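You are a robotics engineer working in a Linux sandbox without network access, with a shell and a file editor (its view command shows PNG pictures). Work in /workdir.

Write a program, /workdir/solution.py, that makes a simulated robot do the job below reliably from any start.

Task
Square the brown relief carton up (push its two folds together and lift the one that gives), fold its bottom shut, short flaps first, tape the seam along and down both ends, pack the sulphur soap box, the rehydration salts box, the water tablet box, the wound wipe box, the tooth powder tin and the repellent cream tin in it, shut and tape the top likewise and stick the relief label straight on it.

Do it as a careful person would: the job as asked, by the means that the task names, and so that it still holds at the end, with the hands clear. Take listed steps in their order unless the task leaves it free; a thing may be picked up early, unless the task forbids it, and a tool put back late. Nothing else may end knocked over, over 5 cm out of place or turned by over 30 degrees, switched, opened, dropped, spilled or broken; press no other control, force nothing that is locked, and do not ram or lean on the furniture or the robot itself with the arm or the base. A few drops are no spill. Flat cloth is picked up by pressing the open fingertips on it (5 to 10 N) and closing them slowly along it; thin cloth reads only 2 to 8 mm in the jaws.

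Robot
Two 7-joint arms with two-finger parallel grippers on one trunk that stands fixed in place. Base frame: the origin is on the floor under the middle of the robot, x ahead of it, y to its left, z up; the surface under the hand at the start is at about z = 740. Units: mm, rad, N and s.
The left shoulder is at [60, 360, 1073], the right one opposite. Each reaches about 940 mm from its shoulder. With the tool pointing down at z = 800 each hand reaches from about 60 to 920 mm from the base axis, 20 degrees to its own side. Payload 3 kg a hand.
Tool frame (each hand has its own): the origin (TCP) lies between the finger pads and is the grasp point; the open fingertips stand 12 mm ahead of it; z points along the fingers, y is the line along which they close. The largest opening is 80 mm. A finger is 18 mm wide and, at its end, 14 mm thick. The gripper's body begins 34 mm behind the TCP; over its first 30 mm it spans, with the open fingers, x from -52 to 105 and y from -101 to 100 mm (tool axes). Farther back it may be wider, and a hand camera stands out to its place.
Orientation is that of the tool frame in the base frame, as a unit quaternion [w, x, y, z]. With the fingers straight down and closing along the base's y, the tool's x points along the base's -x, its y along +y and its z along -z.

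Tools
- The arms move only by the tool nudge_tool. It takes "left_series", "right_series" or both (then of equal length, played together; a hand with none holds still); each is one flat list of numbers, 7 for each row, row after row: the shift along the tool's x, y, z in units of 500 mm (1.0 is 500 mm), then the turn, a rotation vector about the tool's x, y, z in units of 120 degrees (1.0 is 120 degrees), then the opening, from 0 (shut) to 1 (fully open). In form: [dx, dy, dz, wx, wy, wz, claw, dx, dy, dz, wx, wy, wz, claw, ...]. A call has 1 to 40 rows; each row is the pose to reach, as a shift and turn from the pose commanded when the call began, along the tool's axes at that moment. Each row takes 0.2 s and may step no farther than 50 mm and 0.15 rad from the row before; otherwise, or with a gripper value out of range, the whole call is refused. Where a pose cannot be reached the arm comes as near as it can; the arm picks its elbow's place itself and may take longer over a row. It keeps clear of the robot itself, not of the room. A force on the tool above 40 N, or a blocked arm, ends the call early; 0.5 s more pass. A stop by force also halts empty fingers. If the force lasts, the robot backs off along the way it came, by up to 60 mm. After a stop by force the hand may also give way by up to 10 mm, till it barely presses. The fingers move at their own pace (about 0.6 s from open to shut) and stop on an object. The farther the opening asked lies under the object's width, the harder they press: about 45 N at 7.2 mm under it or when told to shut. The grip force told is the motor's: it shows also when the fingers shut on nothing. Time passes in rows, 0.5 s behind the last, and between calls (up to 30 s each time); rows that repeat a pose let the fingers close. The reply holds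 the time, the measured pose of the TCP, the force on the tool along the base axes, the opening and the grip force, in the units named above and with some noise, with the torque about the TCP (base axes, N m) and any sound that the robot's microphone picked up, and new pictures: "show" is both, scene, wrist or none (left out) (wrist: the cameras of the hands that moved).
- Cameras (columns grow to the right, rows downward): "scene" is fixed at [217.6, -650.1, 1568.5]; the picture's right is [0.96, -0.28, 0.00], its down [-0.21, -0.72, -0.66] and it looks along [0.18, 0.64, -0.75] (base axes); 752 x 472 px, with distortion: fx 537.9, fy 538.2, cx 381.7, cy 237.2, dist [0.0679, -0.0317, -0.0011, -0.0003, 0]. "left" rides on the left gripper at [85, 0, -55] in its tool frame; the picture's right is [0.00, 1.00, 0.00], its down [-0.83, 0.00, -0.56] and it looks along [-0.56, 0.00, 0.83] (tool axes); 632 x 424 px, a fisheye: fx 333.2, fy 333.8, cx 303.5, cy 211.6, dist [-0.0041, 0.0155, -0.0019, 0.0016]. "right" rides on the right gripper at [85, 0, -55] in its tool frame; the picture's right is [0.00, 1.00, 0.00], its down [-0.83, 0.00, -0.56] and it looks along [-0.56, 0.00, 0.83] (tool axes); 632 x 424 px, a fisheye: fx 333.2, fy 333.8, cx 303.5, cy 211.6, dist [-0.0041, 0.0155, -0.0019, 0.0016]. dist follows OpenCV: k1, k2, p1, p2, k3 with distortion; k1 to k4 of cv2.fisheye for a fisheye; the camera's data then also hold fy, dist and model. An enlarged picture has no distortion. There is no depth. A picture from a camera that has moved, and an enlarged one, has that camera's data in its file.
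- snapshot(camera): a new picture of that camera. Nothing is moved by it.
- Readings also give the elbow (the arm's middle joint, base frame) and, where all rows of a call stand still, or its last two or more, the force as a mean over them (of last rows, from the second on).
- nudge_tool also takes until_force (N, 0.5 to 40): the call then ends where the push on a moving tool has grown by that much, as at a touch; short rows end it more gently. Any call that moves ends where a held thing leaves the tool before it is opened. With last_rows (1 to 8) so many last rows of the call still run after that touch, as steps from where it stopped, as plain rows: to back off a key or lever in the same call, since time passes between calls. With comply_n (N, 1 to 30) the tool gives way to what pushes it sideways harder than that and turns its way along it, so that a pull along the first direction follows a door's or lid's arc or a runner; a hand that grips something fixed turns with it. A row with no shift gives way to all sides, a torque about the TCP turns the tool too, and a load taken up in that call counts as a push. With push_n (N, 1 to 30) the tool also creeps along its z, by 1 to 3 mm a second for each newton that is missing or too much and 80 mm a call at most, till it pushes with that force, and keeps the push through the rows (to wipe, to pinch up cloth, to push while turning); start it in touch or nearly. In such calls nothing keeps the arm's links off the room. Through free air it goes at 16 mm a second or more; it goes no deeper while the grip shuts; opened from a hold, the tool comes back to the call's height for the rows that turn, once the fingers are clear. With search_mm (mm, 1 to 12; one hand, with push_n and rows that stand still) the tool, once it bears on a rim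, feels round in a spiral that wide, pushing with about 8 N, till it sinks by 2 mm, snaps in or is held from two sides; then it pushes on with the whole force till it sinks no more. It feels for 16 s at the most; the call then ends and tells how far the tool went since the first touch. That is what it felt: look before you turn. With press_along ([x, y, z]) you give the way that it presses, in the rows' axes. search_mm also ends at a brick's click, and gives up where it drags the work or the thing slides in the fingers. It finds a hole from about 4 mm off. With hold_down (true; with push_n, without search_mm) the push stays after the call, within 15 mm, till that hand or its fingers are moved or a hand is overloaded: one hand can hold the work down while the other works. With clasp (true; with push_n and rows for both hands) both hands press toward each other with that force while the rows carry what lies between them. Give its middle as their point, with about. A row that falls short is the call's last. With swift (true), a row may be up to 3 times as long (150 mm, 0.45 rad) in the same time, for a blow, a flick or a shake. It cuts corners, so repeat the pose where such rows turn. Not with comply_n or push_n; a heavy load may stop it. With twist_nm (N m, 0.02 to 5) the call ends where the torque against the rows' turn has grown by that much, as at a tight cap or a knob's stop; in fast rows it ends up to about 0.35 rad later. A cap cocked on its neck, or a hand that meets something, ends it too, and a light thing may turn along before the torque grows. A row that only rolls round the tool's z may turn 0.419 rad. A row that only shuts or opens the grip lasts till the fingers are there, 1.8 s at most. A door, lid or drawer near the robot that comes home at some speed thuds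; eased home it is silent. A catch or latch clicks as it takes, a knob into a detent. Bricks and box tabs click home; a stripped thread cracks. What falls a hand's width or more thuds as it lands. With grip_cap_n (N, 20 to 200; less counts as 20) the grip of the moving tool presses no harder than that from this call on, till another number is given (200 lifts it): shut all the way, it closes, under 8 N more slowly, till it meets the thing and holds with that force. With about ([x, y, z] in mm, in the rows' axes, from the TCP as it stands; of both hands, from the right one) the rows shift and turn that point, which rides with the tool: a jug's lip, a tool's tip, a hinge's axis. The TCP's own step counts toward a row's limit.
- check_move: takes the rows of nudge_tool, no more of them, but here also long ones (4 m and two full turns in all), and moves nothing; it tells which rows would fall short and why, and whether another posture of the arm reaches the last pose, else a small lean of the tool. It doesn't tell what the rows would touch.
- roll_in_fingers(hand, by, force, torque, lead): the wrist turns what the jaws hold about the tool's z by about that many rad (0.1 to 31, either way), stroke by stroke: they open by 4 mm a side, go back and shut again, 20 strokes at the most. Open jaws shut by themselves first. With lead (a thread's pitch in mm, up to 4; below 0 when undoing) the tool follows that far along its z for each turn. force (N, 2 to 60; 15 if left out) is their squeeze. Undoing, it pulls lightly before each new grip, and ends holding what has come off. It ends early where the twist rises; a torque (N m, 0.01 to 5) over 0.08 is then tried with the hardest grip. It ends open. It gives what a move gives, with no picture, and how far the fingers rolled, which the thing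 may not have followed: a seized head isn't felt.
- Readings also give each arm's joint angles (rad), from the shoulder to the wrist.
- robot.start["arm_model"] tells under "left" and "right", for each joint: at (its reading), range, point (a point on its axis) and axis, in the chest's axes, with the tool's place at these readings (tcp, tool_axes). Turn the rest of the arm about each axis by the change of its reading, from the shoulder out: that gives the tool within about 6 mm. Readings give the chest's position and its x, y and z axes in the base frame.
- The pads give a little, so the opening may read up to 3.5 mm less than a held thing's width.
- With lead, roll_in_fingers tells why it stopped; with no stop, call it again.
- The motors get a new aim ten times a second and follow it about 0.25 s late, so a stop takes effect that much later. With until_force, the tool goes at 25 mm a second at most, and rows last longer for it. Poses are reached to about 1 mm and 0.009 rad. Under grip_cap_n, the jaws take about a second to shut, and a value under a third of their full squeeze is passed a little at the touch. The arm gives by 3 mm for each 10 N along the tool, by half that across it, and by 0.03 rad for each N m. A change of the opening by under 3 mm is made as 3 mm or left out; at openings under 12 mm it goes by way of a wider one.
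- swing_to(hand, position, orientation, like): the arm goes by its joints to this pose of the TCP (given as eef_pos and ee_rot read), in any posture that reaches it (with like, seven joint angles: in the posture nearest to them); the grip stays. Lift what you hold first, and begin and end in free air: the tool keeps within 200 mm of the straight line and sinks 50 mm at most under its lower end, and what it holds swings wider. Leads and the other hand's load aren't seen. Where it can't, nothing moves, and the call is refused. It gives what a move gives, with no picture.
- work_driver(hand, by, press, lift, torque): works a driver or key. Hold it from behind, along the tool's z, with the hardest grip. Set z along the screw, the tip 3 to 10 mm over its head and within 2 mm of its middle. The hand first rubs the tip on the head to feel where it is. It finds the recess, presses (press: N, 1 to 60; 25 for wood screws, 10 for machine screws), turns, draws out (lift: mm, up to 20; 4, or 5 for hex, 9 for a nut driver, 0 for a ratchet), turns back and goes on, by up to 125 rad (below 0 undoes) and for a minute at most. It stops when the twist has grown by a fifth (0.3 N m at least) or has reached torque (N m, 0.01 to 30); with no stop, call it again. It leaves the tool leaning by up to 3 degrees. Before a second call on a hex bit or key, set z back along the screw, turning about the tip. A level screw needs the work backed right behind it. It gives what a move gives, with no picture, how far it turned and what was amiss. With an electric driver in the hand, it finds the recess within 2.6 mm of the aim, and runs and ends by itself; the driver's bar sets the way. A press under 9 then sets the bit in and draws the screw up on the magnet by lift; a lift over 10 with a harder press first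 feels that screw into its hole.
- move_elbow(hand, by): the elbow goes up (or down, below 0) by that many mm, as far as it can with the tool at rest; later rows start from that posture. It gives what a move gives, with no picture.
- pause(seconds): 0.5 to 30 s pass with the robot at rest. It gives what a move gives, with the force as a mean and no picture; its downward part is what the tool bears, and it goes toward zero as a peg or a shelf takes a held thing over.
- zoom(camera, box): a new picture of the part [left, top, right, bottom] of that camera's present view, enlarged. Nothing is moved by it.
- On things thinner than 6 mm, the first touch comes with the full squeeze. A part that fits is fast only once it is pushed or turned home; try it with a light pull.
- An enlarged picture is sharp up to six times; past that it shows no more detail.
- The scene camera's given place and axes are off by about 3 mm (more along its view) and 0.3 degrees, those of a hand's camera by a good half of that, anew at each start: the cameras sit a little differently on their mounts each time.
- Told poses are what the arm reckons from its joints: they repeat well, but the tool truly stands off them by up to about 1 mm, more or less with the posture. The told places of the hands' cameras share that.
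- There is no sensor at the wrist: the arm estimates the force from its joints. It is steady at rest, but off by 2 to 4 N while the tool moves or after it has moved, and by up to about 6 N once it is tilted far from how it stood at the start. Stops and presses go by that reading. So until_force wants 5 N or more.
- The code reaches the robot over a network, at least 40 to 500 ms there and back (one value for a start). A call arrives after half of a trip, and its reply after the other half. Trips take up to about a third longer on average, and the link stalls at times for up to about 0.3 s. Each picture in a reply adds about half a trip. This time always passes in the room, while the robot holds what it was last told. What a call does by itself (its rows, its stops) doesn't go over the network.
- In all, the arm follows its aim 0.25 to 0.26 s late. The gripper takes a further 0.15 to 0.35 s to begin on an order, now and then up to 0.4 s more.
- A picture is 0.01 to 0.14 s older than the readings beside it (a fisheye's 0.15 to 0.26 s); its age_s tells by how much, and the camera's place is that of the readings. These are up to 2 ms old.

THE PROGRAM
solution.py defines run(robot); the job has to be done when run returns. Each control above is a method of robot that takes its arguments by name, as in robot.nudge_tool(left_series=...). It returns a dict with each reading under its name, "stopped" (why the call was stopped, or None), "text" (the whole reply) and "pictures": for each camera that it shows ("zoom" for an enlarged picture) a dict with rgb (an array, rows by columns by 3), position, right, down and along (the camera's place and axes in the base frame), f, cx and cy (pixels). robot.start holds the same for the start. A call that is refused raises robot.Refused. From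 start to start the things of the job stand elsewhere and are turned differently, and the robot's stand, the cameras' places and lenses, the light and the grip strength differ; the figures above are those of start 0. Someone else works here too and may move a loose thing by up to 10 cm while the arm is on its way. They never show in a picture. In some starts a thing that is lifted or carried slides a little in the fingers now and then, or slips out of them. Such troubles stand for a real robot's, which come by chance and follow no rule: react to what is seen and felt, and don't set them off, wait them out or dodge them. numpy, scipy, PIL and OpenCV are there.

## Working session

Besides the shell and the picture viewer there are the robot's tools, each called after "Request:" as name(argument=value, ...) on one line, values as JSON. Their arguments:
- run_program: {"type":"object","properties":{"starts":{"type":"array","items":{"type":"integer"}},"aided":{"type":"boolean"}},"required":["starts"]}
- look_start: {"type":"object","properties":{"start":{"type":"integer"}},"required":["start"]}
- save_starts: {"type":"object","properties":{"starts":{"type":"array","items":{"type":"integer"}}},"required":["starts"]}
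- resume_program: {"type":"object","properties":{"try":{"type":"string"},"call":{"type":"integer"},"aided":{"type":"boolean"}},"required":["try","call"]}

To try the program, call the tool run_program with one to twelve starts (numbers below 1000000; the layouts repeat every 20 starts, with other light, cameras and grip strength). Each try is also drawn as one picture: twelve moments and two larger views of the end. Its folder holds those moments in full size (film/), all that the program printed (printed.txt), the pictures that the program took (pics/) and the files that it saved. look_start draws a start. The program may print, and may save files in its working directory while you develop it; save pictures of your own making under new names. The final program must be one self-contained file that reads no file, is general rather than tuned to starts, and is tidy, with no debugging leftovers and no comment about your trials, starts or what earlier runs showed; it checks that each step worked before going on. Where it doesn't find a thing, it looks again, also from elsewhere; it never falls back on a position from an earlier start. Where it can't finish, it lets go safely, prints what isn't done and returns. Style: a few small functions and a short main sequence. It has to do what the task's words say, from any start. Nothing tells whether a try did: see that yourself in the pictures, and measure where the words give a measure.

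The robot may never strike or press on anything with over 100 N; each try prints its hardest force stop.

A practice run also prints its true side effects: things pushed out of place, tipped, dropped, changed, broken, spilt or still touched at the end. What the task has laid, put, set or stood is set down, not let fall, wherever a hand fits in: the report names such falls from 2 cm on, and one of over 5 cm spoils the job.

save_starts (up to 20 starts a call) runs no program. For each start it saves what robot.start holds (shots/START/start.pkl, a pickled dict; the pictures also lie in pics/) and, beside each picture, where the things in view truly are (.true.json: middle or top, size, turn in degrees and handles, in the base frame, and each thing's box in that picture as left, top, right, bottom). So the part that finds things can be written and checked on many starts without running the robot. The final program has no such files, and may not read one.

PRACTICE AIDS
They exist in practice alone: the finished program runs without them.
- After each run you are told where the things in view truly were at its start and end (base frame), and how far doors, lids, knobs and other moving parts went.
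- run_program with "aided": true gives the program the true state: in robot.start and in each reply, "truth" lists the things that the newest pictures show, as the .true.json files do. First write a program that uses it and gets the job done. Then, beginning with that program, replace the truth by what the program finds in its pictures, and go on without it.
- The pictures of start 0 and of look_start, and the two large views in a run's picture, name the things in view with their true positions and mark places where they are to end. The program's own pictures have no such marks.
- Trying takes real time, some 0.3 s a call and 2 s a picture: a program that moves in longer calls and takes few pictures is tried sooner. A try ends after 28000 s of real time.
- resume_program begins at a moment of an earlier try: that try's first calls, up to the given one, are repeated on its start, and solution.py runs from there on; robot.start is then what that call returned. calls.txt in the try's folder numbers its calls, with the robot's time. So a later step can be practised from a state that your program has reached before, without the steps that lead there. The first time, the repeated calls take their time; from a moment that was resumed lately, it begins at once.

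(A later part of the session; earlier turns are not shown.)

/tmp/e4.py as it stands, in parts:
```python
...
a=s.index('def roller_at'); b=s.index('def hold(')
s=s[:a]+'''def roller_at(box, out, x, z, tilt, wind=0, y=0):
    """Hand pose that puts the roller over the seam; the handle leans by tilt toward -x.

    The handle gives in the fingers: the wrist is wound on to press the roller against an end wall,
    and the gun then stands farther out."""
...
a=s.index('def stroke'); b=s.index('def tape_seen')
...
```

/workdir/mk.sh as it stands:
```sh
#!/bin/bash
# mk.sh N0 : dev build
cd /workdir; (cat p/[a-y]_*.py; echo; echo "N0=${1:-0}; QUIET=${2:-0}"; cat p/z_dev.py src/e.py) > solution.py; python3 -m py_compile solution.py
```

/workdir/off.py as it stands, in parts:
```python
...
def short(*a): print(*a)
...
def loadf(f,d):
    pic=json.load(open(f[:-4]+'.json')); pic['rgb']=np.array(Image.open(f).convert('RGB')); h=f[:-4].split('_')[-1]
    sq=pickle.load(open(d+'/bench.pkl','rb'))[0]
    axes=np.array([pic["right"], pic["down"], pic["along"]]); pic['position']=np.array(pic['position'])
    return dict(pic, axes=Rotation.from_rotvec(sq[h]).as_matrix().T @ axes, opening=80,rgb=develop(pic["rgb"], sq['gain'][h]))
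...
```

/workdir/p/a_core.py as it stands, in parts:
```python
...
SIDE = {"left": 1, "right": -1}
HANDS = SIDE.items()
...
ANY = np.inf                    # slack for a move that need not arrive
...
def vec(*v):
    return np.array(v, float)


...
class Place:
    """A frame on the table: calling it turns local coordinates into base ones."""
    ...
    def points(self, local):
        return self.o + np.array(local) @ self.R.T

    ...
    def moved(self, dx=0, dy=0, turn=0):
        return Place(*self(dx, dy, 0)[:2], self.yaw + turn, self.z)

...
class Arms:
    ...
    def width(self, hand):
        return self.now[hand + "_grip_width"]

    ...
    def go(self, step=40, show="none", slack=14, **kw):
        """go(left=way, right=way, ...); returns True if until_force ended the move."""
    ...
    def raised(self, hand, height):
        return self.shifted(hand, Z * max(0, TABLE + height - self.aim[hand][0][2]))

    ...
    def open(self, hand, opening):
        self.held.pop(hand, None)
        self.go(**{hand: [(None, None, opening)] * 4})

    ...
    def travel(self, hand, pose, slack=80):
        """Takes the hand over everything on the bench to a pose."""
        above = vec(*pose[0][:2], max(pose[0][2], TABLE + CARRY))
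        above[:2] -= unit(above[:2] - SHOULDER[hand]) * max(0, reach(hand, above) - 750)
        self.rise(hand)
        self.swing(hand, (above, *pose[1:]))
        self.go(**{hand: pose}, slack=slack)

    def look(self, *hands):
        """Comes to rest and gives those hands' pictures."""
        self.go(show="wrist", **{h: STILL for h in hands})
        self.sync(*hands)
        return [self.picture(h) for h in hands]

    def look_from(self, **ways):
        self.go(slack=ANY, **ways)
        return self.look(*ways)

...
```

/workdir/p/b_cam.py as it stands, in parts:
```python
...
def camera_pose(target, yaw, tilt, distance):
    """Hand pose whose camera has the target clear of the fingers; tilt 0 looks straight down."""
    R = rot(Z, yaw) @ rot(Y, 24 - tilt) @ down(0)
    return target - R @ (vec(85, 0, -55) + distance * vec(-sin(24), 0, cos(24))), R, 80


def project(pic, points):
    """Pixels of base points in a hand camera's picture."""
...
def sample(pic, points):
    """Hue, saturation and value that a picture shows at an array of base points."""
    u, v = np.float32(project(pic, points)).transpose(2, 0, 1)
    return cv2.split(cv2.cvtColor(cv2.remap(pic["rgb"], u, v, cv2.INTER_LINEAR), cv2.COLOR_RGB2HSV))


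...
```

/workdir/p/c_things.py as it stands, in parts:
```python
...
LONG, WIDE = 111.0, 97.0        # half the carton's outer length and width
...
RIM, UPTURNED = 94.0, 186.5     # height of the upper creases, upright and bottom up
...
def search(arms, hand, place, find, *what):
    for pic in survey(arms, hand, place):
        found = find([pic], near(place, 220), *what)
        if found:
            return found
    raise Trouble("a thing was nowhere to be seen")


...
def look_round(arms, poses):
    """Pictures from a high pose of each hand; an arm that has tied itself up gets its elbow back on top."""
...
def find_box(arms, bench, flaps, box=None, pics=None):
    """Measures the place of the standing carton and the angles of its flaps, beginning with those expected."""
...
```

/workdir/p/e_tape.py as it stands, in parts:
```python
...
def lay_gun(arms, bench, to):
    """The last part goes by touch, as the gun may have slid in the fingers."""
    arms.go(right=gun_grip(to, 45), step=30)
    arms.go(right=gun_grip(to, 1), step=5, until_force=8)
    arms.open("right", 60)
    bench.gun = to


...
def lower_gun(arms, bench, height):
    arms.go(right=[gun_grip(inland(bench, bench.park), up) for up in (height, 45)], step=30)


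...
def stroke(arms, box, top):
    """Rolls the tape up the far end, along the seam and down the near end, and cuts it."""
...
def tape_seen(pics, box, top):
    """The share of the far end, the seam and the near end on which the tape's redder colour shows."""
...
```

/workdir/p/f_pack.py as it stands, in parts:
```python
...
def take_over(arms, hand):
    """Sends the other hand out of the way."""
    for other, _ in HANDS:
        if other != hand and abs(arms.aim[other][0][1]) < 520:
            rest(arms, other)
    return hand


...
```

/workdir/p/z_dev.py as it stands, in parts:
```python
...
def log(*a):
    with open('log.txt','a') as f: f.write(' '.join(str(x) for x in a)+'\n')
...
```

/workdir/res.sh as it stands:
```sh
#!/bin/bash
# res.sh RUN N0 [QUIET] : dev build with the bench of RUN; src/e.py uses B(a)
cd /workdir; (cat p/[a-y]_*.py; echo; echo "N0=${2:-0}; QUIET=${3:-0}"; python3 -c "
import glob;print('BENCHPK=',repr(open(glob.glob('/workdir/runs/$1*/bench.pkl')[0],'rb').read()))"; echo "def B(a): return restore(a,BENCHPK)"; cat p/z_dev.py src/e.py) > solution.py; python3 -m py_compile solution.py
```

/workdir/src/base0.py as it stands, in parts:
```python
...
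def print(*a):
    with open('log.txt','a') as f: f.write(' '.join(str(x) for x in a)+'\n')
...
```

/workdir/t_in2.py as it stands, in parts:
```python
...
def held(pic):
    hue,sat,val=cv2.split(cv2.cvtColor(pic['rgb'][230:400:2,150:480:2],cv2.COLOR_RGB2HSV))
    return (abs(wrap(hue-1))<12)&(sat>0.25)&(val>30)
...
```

View /workdir/v/m.png

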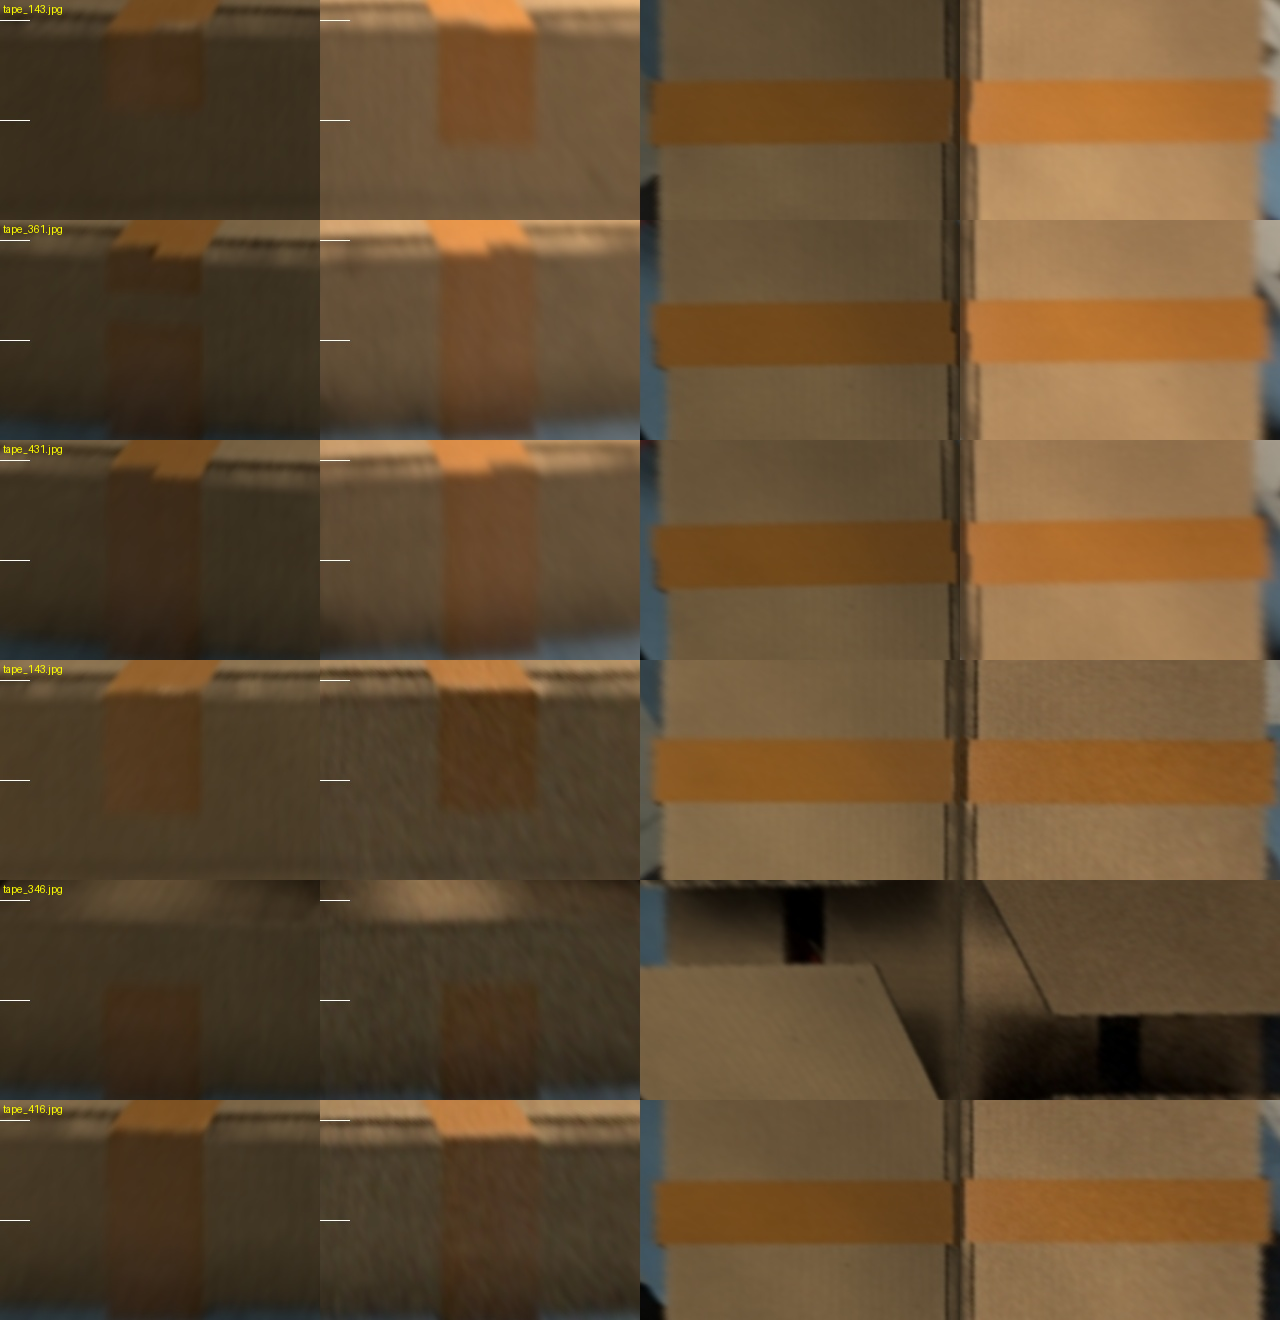

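```bash
cd /workdir; grep -E "gun \(|fallen|>> (put|tape)" runs/158_start337/short.txt | cut -c1-140 | tail -14; grep -h -B1 "heard: thud" runs/1[3-5]*/log.txt | grep -E "^[0-9]+\[.*r\[.* w2" | sed -E 's/ q\[[^]]*\]//g' | head; grep -E "^(38[0-9]|39[0-9])\[" runs/158_start337/log.txt | sed -E 's/ q\[[^]]*\]//g' | cut -c1-90; grep -E "^(40[7-9]|410)\[" runs/158_start337/log.txt; python3 - <<'EOF'
from off import *
import os
best=[]
d='runs/158_start331'
for f in sorted(glob.glob(d+'/pics/*_right.png'))[:14]:
    p=loadf(f,d); c=np.array([757,-230,873.]); uv=project(p,c[None])[0]; best.append((round(np.linalg.norm(p['position']-c)),uv.round().tolist(),f[-14:]))
print(sorted(best)[:8])
EOF
```

```text
  fit@102 gun (424,-744,0.4)  0.96 | 
  fit@106 gun (423,-744,0.6)  0.88 | [421,-746,769] y0 t0
  fit@147 gun (428,-742,0.6)  0.96 | [425,-745,769] y0 t0
>> tape the top @301
  fit@317 gun (428,-742,0.6)  0.95 | 
  fit@321 gun (424,-743,0.9)  0.88 | [425,-745,769] y0 t0
  fallen@343 [457, -699, -2, 27, 2, 358] 11659 | 
  fit@375 gun (423,-703,-0.7)  0.96 | 
  fit@379 gun (419,-704,-0.2)  0.88 | [419,-706,769] y-1 t0
>> put the tape gun back @416
  fit@420 gun (519,-595,2.3)  0.96 | [516,-597,769] y2 t0
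  fit@424 gun (519,-595,2.2)  0.96 | [516,-597,769] y2 t0
  fit@428 gun (517,-595,2.7)  0.88 | [516,-597,769] y2 t0
  fit@440 gun (431,-599,2.9)  0.96 | [428,-601,769] y3 t0
331[848] r[509,-513,1014] F[-1,0,10] w26.6 
478[1215] r[488,-566,1013] F[-2,0,7] w26.8 
374[946] r[483,-551,1014] F[-1,5,6] w24.5 
409[995] r[482,-550,1014] F[-2,-2,7] w26.3 
380[931] r[378,-722,815] F[-1,0,2] 
381[934] r[377,-722,770] F[-1,1,0] 
382[935] r[378,-722,770] F[-1,0,1] w21.8 
383[936] r[377,-722,770] F[-1,2,0] w21.8 
384[938] r[377,-722,815] F[0,1,-3] w21.8 
385[940] r[378,-614,815] F[-1,0,-6] w21.8 
386[941] r[378,-614,815] F[-2,0,-5] w21.8 
387[942] r[377,-614,1000] F[0,2,-4] w21.8 
388[946]S r[552,-410,1092] F[-1,-2,-5] w21.8 
389[948] r[551,-409,1091] F[-1,-3,-6] w21.8 
390[951] r[573,-156,973] F[-2,-3,-5] w21.8 
391[954] r[564,-163,1011] F[1,1,-7] w23.7 
392[958] r[530,-188,1039] F[-3,-2,-7] w21.8 
393[961] r[495,-214,1033] F[-2,-1,3] w21.8 
394[962] l[307,-142,942] F[2,-3,-1] 
395[966] r[407,-280,1033] F[-3,-2,4] w21.8 
396[968] l[479,-182,884] F[0,0,-1] 
397[970] l[478,-183,852] F[1,-1,3] 
398[972] l[478,-182,849] F[-2,2,13] 
399[974] r[372,-307,1033] F[0,0,6] w21.8 
407[991] r[286,-370,1049] F[-2,-2,-6] w22.4 q[-0.8,-0.2,0.2,2.6,0.5,2.0,-0.0] 
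408[993] l[360,-59,965] F[1,-3,-1] q[0.3,-0.1,0.7,2.6,0.1,0.3,-0.0] 
409[995] r[482,-550,1014] F[-2,-2,7] w26.3 q[-0.7,0.6,0.1,1.6,0.4,2.2,0.4] 
410[1000] r[379,-614,814] F[2,2,0] w21.8 q[-0.6,0.2,0.1,2.6,1.5,0.1,-2.0] 
[(388, [236.0, 265.0], '/000_right.png'), (483, [257.0, 451.0], '/076_right.png'), (498, [251.0, 459.0], '/067_right.png'), (549, [112.0, -70.0], '/004_right.png'), (549, [612.0, 294.0], '/041_right.png'), (550, [614.0, 292.0], '/036_right.png'), (551, [476.0, 384.0], '/008_right.png'), (584, [516.0, 409.0], '/046_right.png')]
```

```bash
cd /workdir; cat > src/e.py <<'EOF'
def main(a):
    a.look_from(right=camera_pose(vec(757,-230,873),0,55,330))
    z=a.robot.r.zoom(camera='right',box=[140,0,480,300])['pictures']['zoom']; cv2.imwrite('z_leaf.jpg',z['rgb'][...,::-1])
EOF
./mk.sh 0 0; ls v | head -30; ls runs/*/pics/*zoom* 2>/dev/null | head -8
```

```text
m.png
m1.png
sc0.png
sc12.png
sc16.png
sc4.png
sc8.png
t.jpg
runs/002_start3/pics/002_zoom.json
runs/002_start3/pics/002_zoom.png
runs/002_start3/pics/003_zoom.json
runs/002_start3/pics/003_zoom.png
runs/002_start3/pics/004_zoom.json
runs/002_start3/pics/004_zoom.png
runs/002_start3/pics/005_zoom.json
runs/002_start3/pics/005_zoom.png
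```

Request:
run_program(starts=[331], aided=true)

```text
start 331: the program ran to its end; ended at 3 s after 3 calls; force stops 0; side effects: none; picture: runs/159_start331/film.png
truly, at the start (base frame, mm): brown relief carton middle [376.0, -173.0, 742.0], turned -92.0 degrees; sulphur soap box middle [291.0, 48.0, 754.0], turned -173.0 degrees; brown relief carton inside top [336.0, -172.0, 838.0], turned -92.0 degrees; rehydration salts box middle [373.0, 207.0, 756.0], turned 99.0 degrees; water tablet box middle [249.0, 248.0, 752.0], turned 87.0 degrees; wound wipe box middle [373.0, 17.0, 755.0], turned 89.0 degrees; tooth powder tin middle [618.0, 247.0, 757.0], turned 124.0 degrees; repellent cream tin middle [496.0, 250.0, 754.0], turned 163.0 degrees; relief label middle [516.0, 66.0, 815.0], turned -90.0 degrees; label feeder middle [544.0, 66.0, 777.0], turned -90.0 degrees; carton leaflet middle [757.0, -230.0, 873.0], turned -90.0 degrees; brown relief carton left top flap middle [466.0, -160.0, 749.0], turned to 0.0 degrees (shut 90.0, open 0.0); brown relief carton front top flap middle [470.0, -176.0, 742.0], turned to 0.0 degrees (shut 90.0, open 0.0); brown relief carton left wall middle [376.0, -158.0, 749.0], turned to 2.0 degrees (shut 90.0, open 0.0); brown relief carton back top flap middle [465.0, -365.0, 752.0], turned to 0.0 degrees (shut 90.0, open 0.0); brown relief carton right top flap middle [460.0, -380.0, 745.0], turned to -0.0 degrees (shut 90.0, open 0.0)
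truly, at the end (base frame, mm): brown relief carton middle [376.0, -173.0, 742.0], turned -92.0 degrees; sulphur soap box middle [291.0, 48.0, 754.0], turned -173.0 degrees; brown relief carton inside top [336.0, -172.0, 838.0], turned -92.0 degrees; rehydration salts box middle [373.0, 207.0, 756.0], turned 99.0 degrees; water tablet box middle [249.0, 248.0, 752.0], turned 87.0 degrees; wound wipe box middle [373.0, 17.0, 755.0], turned 89.0 degrees; tooth powder tin middle [618.0, 247.0, 757.0], turned 124.0 degrees; repellent cream tin middle [496.0, 250.0, 754.0], turned 163.0 degrees; relief label middle [516.0, 66.0, 815.0], turned -90.0 degrees; carton leaflet middle [757.0, -230.0, 873.0], turned -90.0 degrees; label feeder middle [544.0, 66.0, 777.0], turned -90.0 degrees; brown relief carton left top flap middle [466.0, -160.0, 749.0], turned to 0.0 degrees (shut 90.0, open 0.0); brown relief carton front top flap middle [470.0, -176.0, 742.0], turned to 0.0 degrees (shut 90.0, open 0.0); brown relief carton back top flap middle [465.0, -365.0, 752.0], turned to 0.0 degrees (shut 90.0, open 0.0); brown relief carton right top flap middle [460.0, -380.0, 745.0], turned to -0.0 degrees (shut 90.0, open 0.0); brown relief carton left wall middle [376.0, -158.0, 749.0], turned to 2.0 degrees (shut 90.0, open 0.0)
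truly, parts that move: brown relief carton left top flap turns from 90 (shut) to 0 (open) degrees: 0 at the start, 0 to 0 on the way, 0 at the end; brown relief carton front top flap turns from 90 (shut) to 0 (open) degrees: 0 at the start, 0 to 0 on the way, 0 at the end; brown relief carton left wall turns from 90 (shut) to 0 (open) degrees: 2 at the start, 2 to 2 on the way, 2 at the end; brown relief carton back top flap turns from 90 (shut) to 0 (open) degrees: 0 at the start, 0 to 0 on the way, 0 at the end; brown relief carton right top flap turns from 90 (shut) to 0 (open) degrees: -0 at the start, -0 to -0 on the way, -0 at the end
```

View /workdir/runs/159_start331/z_leaf.jpg

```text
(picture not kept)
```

```bash
cd /workdir; cat > t_tl.py <<'EOF'
import glob,re
rows=[]
for d in sorted(glob.glob('runs/1[2-5]*_*')):
    try: L=open(d+'/log.txt').read()
    except: continue
    for m in re.finditer(r'> stroke @\d+\n(.*?)tails,centre \[(\d+), (\d+)',L,re.S):
        s=m.group(1)
        if '> stroke' in s: s=s.split('> stroke')[-1]
        z=re.search(r'  z (\S+) (\S+) (\S+)',s)
        if not z or 'left the tool' in s[:z.start()]: continue
        top='ftf' in s[-300:] or 'ktf 90' in s[-300:] or bool(re.search(r',787\]',s[-300:]))
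        before,after=s[:z.start()],s[z.end():]
        reps=re.findall(r'rep \[\s*(\S+)\s+(\S+)\s+(\S+?)\s*\] (\S+)',s)
        early=after.split('rep')
        rows.append((top,float(z.group(3)),d[5:],int(m.group(2)),int(m.group(3)),before.count('snap'),''.join(early[:2]).count('snap'),reps[0][3],reps[6][3] if len(reps)>6 else '',z.group(1)))
print(len(rows),'strokes; top',sum(r[0] for r in rows))
import numpy as np
B=[r for r in rows if not r[0]]
print('far',np.percentile([r[3] for r in B],[0,5,10,25,50,100]),'near',np.percentile([r[4] for r in B],[0,5,10,25,50,100]))
for r in sorted(rows):
    if r[5] or r[6] or (not r[0] and min(r[3:5])<55): print(r)
EOF
python3 t_tl.py
```

```text
151 strokes; top 69
far [22.   58.05 60.1  62.25 64.   71.  ] near [22.   44.05 51.   60.   62.   86.  ]
(False, 19.5, '158_start339', 68, 44, 0, 0, '25.9', '27.0', '4.6')
(False, 19.8, '158_start327', 42, 60, 0, 0, '25.9', '27.0', '3.7')
(False, 21.0, '123_start12', 53, 73, 0, 0, '25.8', '26.5', '2.6')
(False, 21.0, '124_start12', 22, 42, 0, 0, '25.6', '26.2', '3.4')
(False, 21.3, '122_start12', 71, 74, 2, 0, '25.8', '26.3', '2.6')
(False, 22.5, '158_start322', 65, 42, 0, 0, '25.1', '25.5', '3.4')
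(False, 32.4, '136_start40', 66, 86, 0, 1, '23.7', '', '1.2')
(False, 32.6, '136_start40', 65, 45, 0, 1, '23.4', '', '1.4')
(False, 32.7, '136_start40', 64, 50, 0, 1, '23.4', '', '0.5')
(False, 32.9, '136_start40', 62, 65, 0, 1, '23.4', '', '1.7')
(False, 32.9, '136_start40', 66, 84, 0, 1, '23.7', '', '0.4')
(False, 33.0, '136_start40', 66, 82, 0, 1, '23.4', '', '-0.3')
(False, 33.0, '136_start40', 67, 48, 0, 1, '23.4', '', '0.5')
(False, 42.3, '151_start241', 32, 26, 0, 0, '22.4', '22.0', '-0.2')
(False, 44.2, '130_start26', 66, 49, 0, 0, '22.4', '26.8', '0.9')
(False, 44.5, '126_start0', 66, 22, 0, 0, '22.3', '22.7', '0.4')
(True, 19.5, '158_start327', 90, 90, 2, 1, '25.9', '26.9', '2.2')
(True, 19.5, '158_start327', 90, 90, 2, 1, '26.0', '27.2', '1.9')
(True, 19.8, '158_start339', 76, 32, 1, 0, '25.6', '26.6', '2.4')
(True, 20.7, '126_start12', 90, 32, 2, 1, '25.7', '26.5', '2.3')
(True, 21.2, '158_start331', 40, 90, 0, 1, '25.4', '27.0', '0.8')
(True, 21.8, '125_start19', 23, 34, 2, 1, '25.3', '26.0', '1.8')
(True, 22.4, '158_start322', 42, 90, 1, 1, '24.8', '26.0', '2.1')
(True, 22.6, '125_start14', 50, 54, 2, 0, '25.6', '25.6', '1.3')
(True, 22.9, '158_start325', 20, 54, 2, 1, '25.4', '26.0', '1.2')
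(True, 23.0, '143_start58', 68, 30, 2, 0, '25.2', '25.2', '1.5')
(True, 23.4, '143_start44', 32, 34, 2, 1, '25.2', '25.5', '1.3')
(True, 23.9, '158_start276', 34, 90, 2, 1, '24.9', '25.5', '0.3')
(True, 24.5, '130_start30', 20, 55, 2, 1, '25.0', '25.3', '0.6')
(True, 24.6, '151_start250', 68, 53, 0, 1, '25.0', '25.4', '-0.6')
(True, 24.7, '143_start57', 28, 32, 2, 1, '25.1', '25.3', '1.2')
(True, 24.8, '134_start39', 68, 64, 3, 1, '24.8', '25.4', '2.1')
(True, 25.0, '143_start49', 90, 72, 0, 1, '25.0', '25.5', '0.8')
(True, 25.6, '136_start38', 68, 22, 0, 1, '24.4', '25.2', '1.6')
(True, 27.1, '143_start55', 26, 90, 3, 1, '24.4', '25.2', '0.6')
(True, 28.5, '134_start36', 58, 70, 3, 0, '24.1', '24.5', '1.9')
(True, 28.9, '125_start17', 90, 90, 0, 1, '24.0', '24.7', '-0.1')
(True, 30.0, '158_start337', 66, 19, 0, 1, '23.7', '24.8', '-1.9')
(True, 30.2, '130_start34', 37, 62, 2, 1, '23.9', '23.9', '0.1')
(True, 31.0, '158_start323', 26, 90, 0, 1, '23.8', '24.5', '-1.2')
(True, 31.4, '142_start107', 57, 44, 1, 0, '23.9', '23.8', '0.7')
(True, 31.8, '158_start213', 44, 90, 0, 1, '23.4', '24.5', '-1.8')
(True, 31.9, '134_start31', 66, 32, 0, 1, '23.2', '24.6', '-1.1')
(True, 31.9, '151_start243', 50, 72, 3, 0, '23.7', '24.1', '0.3')
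(True, 32.0, '158_start334', 90, 90, 0, 1, '23.5', '24.0', '-1.9')
(True, 32.2, '143_start70', 54, 24, 2, 1, '23.8', '24.4', '-0.3')
(True, 32.6, '130_start28', 74, 40, 0, 1, '23.5', '24.4', '-0.8')
(True, 32.8, '134_start28', 60, 40, 0, 1, '23.8', '24.1', '-1.8')
(True, 32.8, '151_start206', 54, 90, 0, 1, '23.5', '24.0', '-0.5')
(True, 33.8, '134_start24', 36, 90, 0, 1, '23.6', '23.8', '-1.3')
(True, 34.7, '136_start32', 56, 90, 1, 0, '23.4', '23.4', '-0.2')
(True, 36.8, '158_start326', 74, 54, 1, 0, '23.3', '23.3', '-0.3')
(True, 37.1, '125_start18', 19, 90, 1, 0, '22.9', '23.4', '0.0')
(True, 37.1, '143_start45', 40, 80, 1, 0, '23.2', '23.2', '1.4')
(True, 37.9, '136_start29', 90, 88, 0, 1, '22.6', '23.5', '-1.0')
(True, 41.7, '151_start304', 43, 52, 3, 0, '22.8', '22.8', '-1.9')
(True, 42.2, '130_start20', 52, 36, 2, 0, '23.0', '22.3', '-1.4')
(True, 42.8, '136_start54', 90, 56, 1, 0, '22.8', '22.4', '0.1')
(True, 43.3, '125_start15', 61, 90, 1, 0, '22.5', '23.0', '-1.1')
```

```bash
cd /workdir; for r in 158_start325 143_start57; do grep -A22 ">> tape the top" runs/$r/short.txt | cut -c1-130 | grep -vE "handle|gun \("; grep -B1 ">> tape the top" runs/$r/short.txt | head -1 | cut -c1-90; done
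```

```text
>> tape the top @415
  fit@427 carton (518,-188,36.7) [-1, 95, 93, 94, 93] 0.81 | C[462,-109,787] y36 t90 I[520,-187,748] fbf 90 ftf 90 ktf 90 lbf 90 l
> take_gun @427
> stroke @445
   447 TEXT ['heard: rip, snap, rip, snap, rip, rip']
   449 TEXT ['heard: rip, rip']
   451 TEXT ['heard: rip, rip']
   455 TEXT ['heard: rip']
  z 1.2 11.5 22.9
   458 TEXT ['heard: rip, rip, snap, rip']
   462 TEXT ['heard: snap']
  fit@472 carton (520,-187,37.0) [-1, 91, 89, 99, 90] 0.97 | C[462,-109,787] y36 t90 I[520,-187,748] ftf 90 ktf 90 ltf 90 lw 89 rt
  tails,centre [20, 54, 0.3, 0.3]
  tape [1. 1. 1.]
>> put the tape gun back @472
>> turn the carton for labelling @476
  fit@485 carton (506,-181,-24.0) [-1, 96, 108, 97, 93] 0.98 | C[546,-92,787] y-24 t90 I[506,-180,748] ftf 90 ktf 90 ltf 90
  fit@415 carton (519,-187,36.7) [0, 53, 99, 50, 96] 0.95 | C[462,-109,787] y36 t90 I[520,
>> tape the top @327
  fit@339 carton (439,-263,35.3) [1, 97, 95, 91, 95] 0.81 | C[384,-182,787] y35 t90 I[440,-261,748] ftf 90 ktf 90 kw 90 lbf 90 ltf
> take_gun @339
> stroke @352
   356 TEXT ['heard: rip, snap, rip, snap, rip, rip']
   358 TEXT ['heard: rip, rip']
   360 TEXT ['heard: rip, rip']
   364 TEXT ['heard: rip']
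  z 1.2 10.5 24.7
   367 TEXT ['heard: rip, rip, snap, rip']
   371 TEXT ['heard: snap']
  fit@381 carton (440,-260,35.7) [1, 92, 89, 93, 90] 0.97 | C[384,-182,787] y35 t90 I[440,-261,748] ftf 90 ktf 90 ltf 90 lw 90 rtf
  tails,centre [28, 32, 1.9, -1.1]
  tape [1. 1. 1.]
>> put the tape gun back @381
>> turn the carton for labelling @385
   389 TEXT ['right hand out of reach, approached as far as the arm can: row 2 (row 2: joint 4 at its end (1 is at the shoulder); 
RETRY 389 a pose was out of reach ['turn_shut_carton:1462']
   391 TEXT ['right hand out of reach, approached as far as the arm can: row 1 (row 1: joint 4 at its end (1 is at the shoulder); 
   392 TEXT ['right hand out of reach, approached as far as the arm can: row 1 (row 1: joint 4 at its end (1 is at the shoulder); 
  fit@327 carton (440,-262,35.4) [1, 53, 99, 51, 97] 0.93 | C[384,-182,787] y35 t90 I[440,
```

```bash
cd /workdir; sed -n '/^444\[/,/^447\[/p' runs/158_start325/log.txt | sed -E 's/ q\[[^]]*\]//g' | cut -c1-100; cat >> p/z_dev.py <<'EOF'
def ENDS(a,box,top,name):
    """close, sharp views of both end walls"""
    ims=[]
    for h,s in HANDS:
        take_over(a,h); a.travel(h,camera_pose(box(s*LONG,0,top-45),box.yaw-50-s*88,48,270),ANY); p=a.look(h)[0]
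        pts=box.points(np.array([[(s*LONG,y,top-z) for y in np.arange(-70,70,.25)] for z in np.arange(-10,100,.25)]))
        im=cv2.cvtColor(cv2.merge(sample(p,pts)),cv2.COLOR_HSV2BGR); im=np.uint8(np.clip(im*150/np.median(im[...,2]),0,255))
        for z in range(0,91,10): im[4*z+40,:(30 if z%50 else 60)]=255
        ims.append(im)
    cv2.imwrite(f'ends_{name}.jpg',np.hstack(ims))
EOF
cat > src/e.py <<'EOF'
def main(a):
    b=B(a); b.box=Place(518,-188,36.7); b.crease=RIM; top=RIM+3; b.gun=b.gun_home; a.held['right']=a.width('right'); a.pressing['left']=14
    stroke(a,b.box.moved(0,5-18),top); lower_gun(a,b,120); lay_gun(a,b,b.gun_home); a.go(right=a.raised('right',180))
    ENDS(a,b.box,top,'a')
EOF
./res.sh 158_start325 445 0
```

```text
444[1163]S r[632,-334,1091] F[4,1,-4] w22.0 
445[1164] r[632,-334,1091] F[4,1,-4] w22.0 
  handle 0.45
> stroke @445
446[1168] r[653,-82,973] F[3,1,-2] w22.0 
447[1171] r[644,-89,1010] F[6,3,-5] w25.4 
```

Request:
resume_program(try="158_start325", call=445, aided=true)

```text
start 325: the program ran to its end; ended at 1254 s after 39 calls; force stops 0; side effects: none; picture: runs/160_start325/film.png
truly, at the start (base frame, mm): brown relief carton middle [608.0, -55.0, 742.0], turned -125.0 degrees; sulphur soap box middle [443.0, 136.0, 754.0], turned -124.0 degrees; brown relief carton inside top [575.0, -33.0, 838.0], turned -125.0 degrees; rehydration salts box middle [575.0, 217.0, 756.0], turned 3.0 degrees; water tablet box middle [455.0, 316.0, 752.0], turned -93.0 degrees; wound wipe box middle [586.0, 325.0, 755.0], turned 127.0 degrees; tooth powder tin middle [568.0, 133.0, 757.0], turned -81.0 degrees; repellent cream tin middle [714.0, 349.0, 754.0], turned 38.0 degrees; relief label middle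 [682.0, 170.0, 815.0], turned -87.0 degrees; brown relief carton back wall middle [500.0, -211.0, 752.0], turned to 178.0 degrees (shut 90.0, open 0.0); brown relief carton back top flap middle [577.0, -265.0, 752.0], turned to 0.0 degrees (shut 90.0, open 0.0); brown relief carton right wall middle [491.0, -224.0, 745.0], turned to 2.0 degrees (shut 90.0, open 0.0); brown relief carton right top flap middle [565.0, -275.0, 745.0], turned to -0.0 degrees (shut 90.0, open 0.0); brown relief carton back bottom flap middle [422.0, -158.0, 752.0], turned to 0.0 degrees (shut 90.0, open 0.0); brown relief carton left wall middle [616.0, -43.0, 749.0], turned to 2.0 degrees (shut 90.0, open 0.0); brown relief carton right bottom flap middle [417.0, -173.0, 745.0], turned to -0.0 degrees (shut 90.0, open 0.0)
truly, at the end (base frame, mm): brown relief carton middle [462.0, -109.0, 787.0], turned 36.0 degrees; relief label middle [682.0, 170.0, 815.0], turned -87.0 degrees; brown relief carton left top flap middle [469.0, -224.0, 829.0], turned to 90.0 degrees (shut 90.0, open 0.0); brown relief carton left wall middle [431.0, -253.0, 787.0], turned to 89.3 degrees (shut 90.0, open 0.0); brown relief carton back top flap middle [551.0, -225.0, 833.0], turned to 90.1 degrees (shut 90.0, open 0.0); brown relief carton front top flap middle [491.0, -148.0, 833.0], turned to 90.2 degrees (shut 90.0, open 0.0); brown relief carton back wall middle [579.0, -264.0, 787.0], turned to 90.7 degrees (shut 90.0, open 0.0); brown relief carton right top flap middle [572.0, -149.0, 829.0], turned to 90.0 degrees (shut 90.0, open 0.0); red tape gun middle [624.0, -497.0, 769.0], turned -2.0 degrees; brown relief carton right wall middle [611.0, -120.0, 787.0], turned to 89.3 degrees (shut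 90.0, open 0.0); yellow hanger peg middle [463.0, 787.0, 789.0], turned -90.0 degrees; yellow hanger peg middle [507.0, 787.0, 789.0], turned -90.0 degrees; yellow hanger peg middle [551.0, 787.0, 789.0], turned -90.0 degrees; yellow hanger peg middle [595.0, 787.0, 789.0], turned -90.0 degrees; yellow hanger peg middle [639.0, 787.0, 789.0], turned -90.0 degrees
truly, parts that move: brown relief carton back wall turns from 90 (shut) to 0 (open) degrees: 178 at the start, 45 to 178 on the way, 90.7 at the end; brown relief carton back top flap turns from 90 (shut) to 0 (open) degrees: 0 at the start, -98.8 to 90.3 on the way, 90.1 at the end; brown relief carton right wall turns from 90 (shut) to 0 (open) degrees: 2 at the start, 2 to 135 on the way, 89.3 at the end; brown relief carton right top flap turns from 90 (shut) to 0 (open) degrees: -0 at the start, -0 to 99.1 on the way, 90 at the end; brown relief carton back bottom flap turns from 90 (shut) to 0 (open) degrees: 0 at the start, 0 to 90.3 on the way, 90 at the end; brown relief carton left wall turns from 90 (shut) to 0 (open) degrees: 2 at the start, 2 to 135 on the way, 89.3 at the end; brown relief carton right bottom flap turns from 90 (shut) to 0 (open) degrees: -0 at the start, -0 to 146.5 on the way, 89.8 at the end; brown relief carton left bottom flap turns from 90 (shut) to 0 (open) degrees: 0 at the start, 0 to 147 on the way, 89.8 at the end
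```

```bash
cd /workdir; d=$(ls -d runs/* | tail -1); cut -c1-130 $d/short.txt; cp $d/ends_a.jpg v/t.jpg
```

```text
> stroke @445
   447 TEXT ['heard: rip, snap, rip, snap, rip, snap, rip']
   449 TEXT ['heard: snap, rip, rip']
   451 TEXT ['heard: rip, rip']
   455 TEXT ['heard: rip']
  z 1.4 11.4 23.1
   462 TEXT ['heard: snap']
```

View /workdir/v/t.jpg

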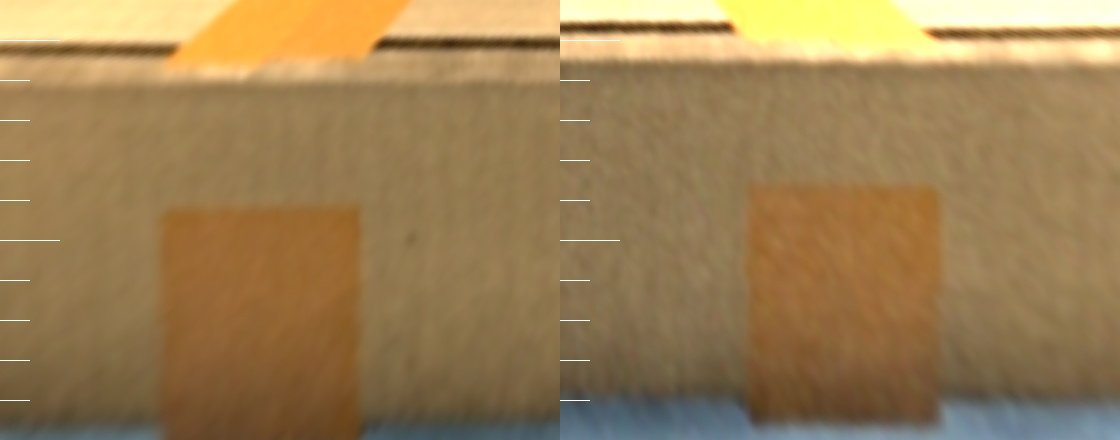

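```bash
cd /workdir; cat > src/e.py <<'EOF'
def main(a):
    b=B(a); b.box=Place(520,-187,37.0); top=RIM+3
    ENDS(a,b.box,top,'a')
EOF
./res.sh 158_start325 472 0; grep -E "^(446|447|448|457|458|459|46[0-2])\[|rep" -A0 runs/160_start325/log.txt | sed -E 's/ q\[[^]]*\]//g' | cut -c1-80 | paste - - | head -20; echo; sed -n '/^446\[/,/^463\[/p' runs/158_start325/log.txt | grep rep | paste - - - -
```

```text
446[1168] r[663,-97,973] F[4,1,-3] w22.0 	447[1171] r[655,-103,1011] F[7,3,-4] w25.4 
--	     rep [ 7.5 -1.6 -4.3] 25.4 22.6
448[1175] r[621,-129,1039] F[3,1,-3] w22.0 	     rep [ 3.1 -0.8 -3. ] 22.0 22.5
--	     rep [ 4.2 -1.6  2.9] 22.0 23.6
--	     rep [ 4.1 -1.8  0.9] 22.0 23.0
--	     rep [ 3.9 -0.4  4.8] 22.0 23.1
--	457[1200] r[306,-360,942] F[2,-2,-4] w22.0 
     rep [ 0.5 -2.5 -4.2] 22.0 22.9	458[1203] r[306,-361,906] F[1,-3,-4] w25.7 
     rep [-1.1 -3.2 -3.9] 25.7 23.3	459[1205] r[318,-351,923] F[0,-2,-4] w26.0 
     rep [-0.9 -2.1 -4.3] 26.0 22.9	460[1206] r[329,-343,936] F[0,-3,-4] w26.4 
     rep [-1.3 -2.6 -4.2] 26.4 23.0	461[1208] r[339,-335,947] F[1,-2,-5] w26.7 
     rep [-0.8 -2.2 -5.2] 26.7 23.3	462[1209] r[348,-330,955] F[0,-4,-4] w27.0 
--	     rep [-2.3 -2.8 -3.9] 27.0 23.1

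     rep [ 7.  -1.3 -4.8] 25.4 22.6	     rep [ 2.9 -0.6 -3.2] 22.0 22.7	     rep [ 4.  -1.8  3.2] 22.0 23.2	     rep [ 3.7 -1.4  1.3] 22.0 22.8
     rep [ 4.  -0.8  3.8] 22.0 22.9	     rep [-1.1 -2.3 -3.9] 22.0 22.9	     rep [-0.4 -2.8 -3.8] 26.0 22.5	     rep [-1.1 -3.4 -5.2] 26.7 22.2
     rep [-1.1 -3.4 -3.5] 27.3 22.9	     rep [-2.5 -2.6 -2.9] 27.9 23.1	     rep [-3.6 -2.7 -4.2] 28.2 23.0	
```

Request:
resume_program(try="158_start325", call=472)

```text
start 325: the program ran to its end; ended at 1256 s after 14 calls; force stops 0; side effects: none; picture: runs/161_start325/film.png
truly, at the start (base frame, mm): brown relief carton middle [608.0, -55.0, 742.0], turned -125.0 degrees; sulphur soap box middle [443.0, 136.0, 754.0], turned -124.0 degrees; brown relief carton inside top [575.0, -33.0, 838.0], turned -125.0 degrees; rehydration salts box middle [575.0, 217.0, 756.0], turned 3.0 degrees; water tablet box middle [455.0, 316.0, 752.0], turned -93.0 degrees; wound wipe box middle [586.0, 325.0, 755.0], turned 127.0 degrees; tooth powder tin middle [568.0, 133.0, 757.0], turned -81.0 degrees; repellent cream tin middle [714.0, 349.0, 754.0], turned 38.0 degrees; relief label middle [682.0, 170.0, 815.0], turned -87.0 degrees; brown relief carton back wall middle [500.0, -211.0, 752.0], turned to 178.0 degrees (shut 90.0, open 0.0); brown relief carton back top flap middle [577.0, -265.0, 752.0], turned to 0.0 degrees (shut 90.0, open 0.0); brown relief carton right wall middle [491.0, -224.0, 745.0], turned to 2.0 degrees (shut 90.0, open 0.0); brown relief carton right top flap middle [565.0, -275.0, 745.0], turned to -0.0 degrees (shut 90.0, open 0.0); brown relief carton back bottom flap middle [422.0, -158.0, 752.0], turned to 0.0 degrees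 (shut 90.0, open 0.0); brown relief carton left wall middle [616.0, -43.0, 749.0], turned to 2.0 degrees (shut 90.0, open 0.0); brown relief carton right bottom flap middle [417.0, -173.0, 745.0], turned to -0.0 degrees (shut 90.0, open 0.0)
truly, at the end (base frame, mm): brown relief carton middle [462.0, -109.0, 787.0], turned 37.0 degrees; relief label middle [682.0, 170.0, 815.0], turned -87.0 degrees; brown relief carton left top flap middle [469.0, -224.0, 829.0], turned to 90.0 degrees (shut 90.0, open 0.0); brown relief carton left wall middle [431.0, -253.0, 787.0], turned to 89.3 degrees (shut 90.0, open 0.0); brown relief carton back top flap middle [551.0, -225.0, 833.0], turned to 90.1 degrees (shut 90.0, open 0.0); brown relief carton front top flap middle [491.0, -148.0, 833.0], turned to 90.2 degrees (shut 90.0, open 0.0); brown relief carton back wall middle [579.0, -264.0, 787.0], turned to 90.7 degrees (shut 90.0, open 0.0); brown relief carton right top flap middle [572.0, -149.0, 829.0], turned to 90.0 degrees (shut 90.0, open 0.0); red tape gun middle [625.0, -496.0, 769.0], turned -2.0 degrees; brown relief carton right wall middle [611.0, -120.0, 787.0], turned to 89.3 degrees (shut 90.0, open 0.0); yellow hanger peg middle [507.0, 787.0, 789.0], turned -90.0 degrees; yellow hanger peg middle [551.0, 787.0, 789.0], turned -90.0 degrees; yellow hanger peg middle [595.0, 787.0, 789.0], turned -90.0 degrees; yellow hanger peg middle [639.0, 787.0, 789.0], turned -90.0 degrees
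truly, parts that move: brown relief carton back wall turns from 90 (shut) to 0 (open) degrees: 178 at the start, 90.7 to 178 on the way, 90.7 at the end; brown relief carton back top flap turns from 90 (shut) to 0 (open) degrees: 0 at the start, 0 to 90.2 on the way, 90.1 at the end; brown relief carton right wall turns from 90 (shut) to 0 (open) degrees: 2 at the start, 2 to 89.3 on the way, 89.3 at the end; brown relief carton right top flap turns from 90 (shut) to 0 (open) degrees: -0 at the start, -0 to 90 on the way, 90 at the end; brown relief carton back bottom flap turns from 90 (shut) to 0 (open) degrees: 0 at the start, 0 to 0 on the way, 0 at the end; brown relief carton left wall turns from 90 (shut) to 0 (open) degrees: 2 at the start, 2 to 89.3 on the way, 89.3 at the end; brown relief carton right bottom flap turns from 90 (shut) to 0 (open) degrees: -0 at the start, -0 to -0 on the way, -0 at the end; brown relief carton left top flap turns from 90 (shut) to 0 (open) degrees: 90 at the start, 90 to 90 on the way, 90 at the end
```

```bash
cd /workdir; d=$(ls -d runs/* | tail -1); cut -c1-130 $d/short.txt; cp $d/ends_a.jpg v/t.jpg
```

```text
cut: runs/161_start325/short.txt: No such file or directory
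```

View /workdir/v/t.jpg

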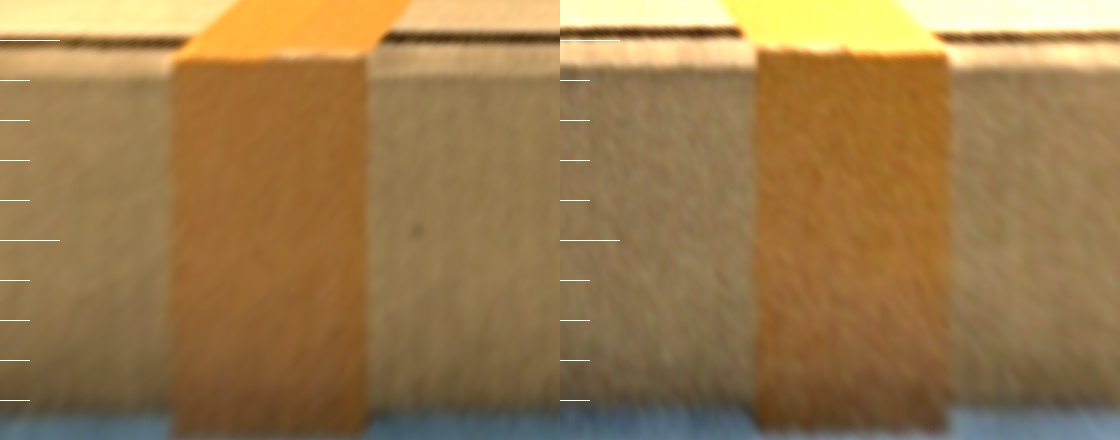

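```bash
cd /workdir; cat > xs.sh <<'EOF'
#!/bin/bash
# xs.sh RUN K DEEP SIDE : redo the K-th stroke of a run, deeper and shifted
cd /workdir; L=runs/$1/short.txt; n=$(grep -n "> stroke" $L | sed -n "$2p"); line=${n%%:*}; call=${n##*@}
box=$(head -$line $L | grep -E "fit@[0-9]+ carton" | tail -1 | sed -E 's/.*carton \(([^)]*)\).*/\1/')
crease=$(head -$line $L | grep -q ">> tape the top" && echo RIM || echo UPTURNED)
cat > src/e.py <<EOT
_ra=roller_at
def roller_at(box,out,x,z,tilt,wind=0,y=0):
    return _ra(box,out,x,z-($3 if z<$crease+3-42 and y==0 else 0),tilt,wind,y)
def main(a):
    b=B(a); b.box=Place($box); b.crease=$crease; top=b.crease+3; b.gun=b.park; a.held['right']=a.width('right'); a.pressing['left']=14
    stroke(a,b.box.moved(0,5+$4),top); lower_gun(a,b,120); lay_gun(a,b,b.park); a.go(right=a.raised('right',180))
    pics=look_round(a,{h: camera_pose(b.box(s * 90, 0, top - 33), b.box.yaw - 50 - s * 88, 42, 400) for h, s in HANDS})
    find_box(a, b, (80, 90, 80, 90), pics=pics); tape_seen(pics,b.box,top)
EOT
./res.sh $1 $call 0; echo $1 call $call box $box $crease
EOF
chmod +x xs.sh; cat > xr.sh <<'EOF'
cd /workdir; d=$(ls -d runs/* | tail -1); echo $d; grep -E "heard|tails|tape|TROUBLE|  z " $d/short.txt | sed -E "s/ +([0-9]+) TEXT \['heard: /\1:/; s/'\]//" | tr '\n' '|' | cut -c1-400; echo
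EOF
chmod +x xr.sh; ./xs.sh 158_start327 1 8 0; ./xs.sh 158_start339 1 8 0;  ./xs.sh 158_start322 1 8 0; ./xs.sh 158_start327 1 8 0
```

```text
158_start327 call 116 box 464,-235,33.9 UPTURNED
158_start339 call 146 box 555,-229,34.5 UPTURNED
158_start322 call 145 box 499,-266,34.1 UPTURNED
158_start327 call 116 box 464,-235,33.9 UPTURNED
```

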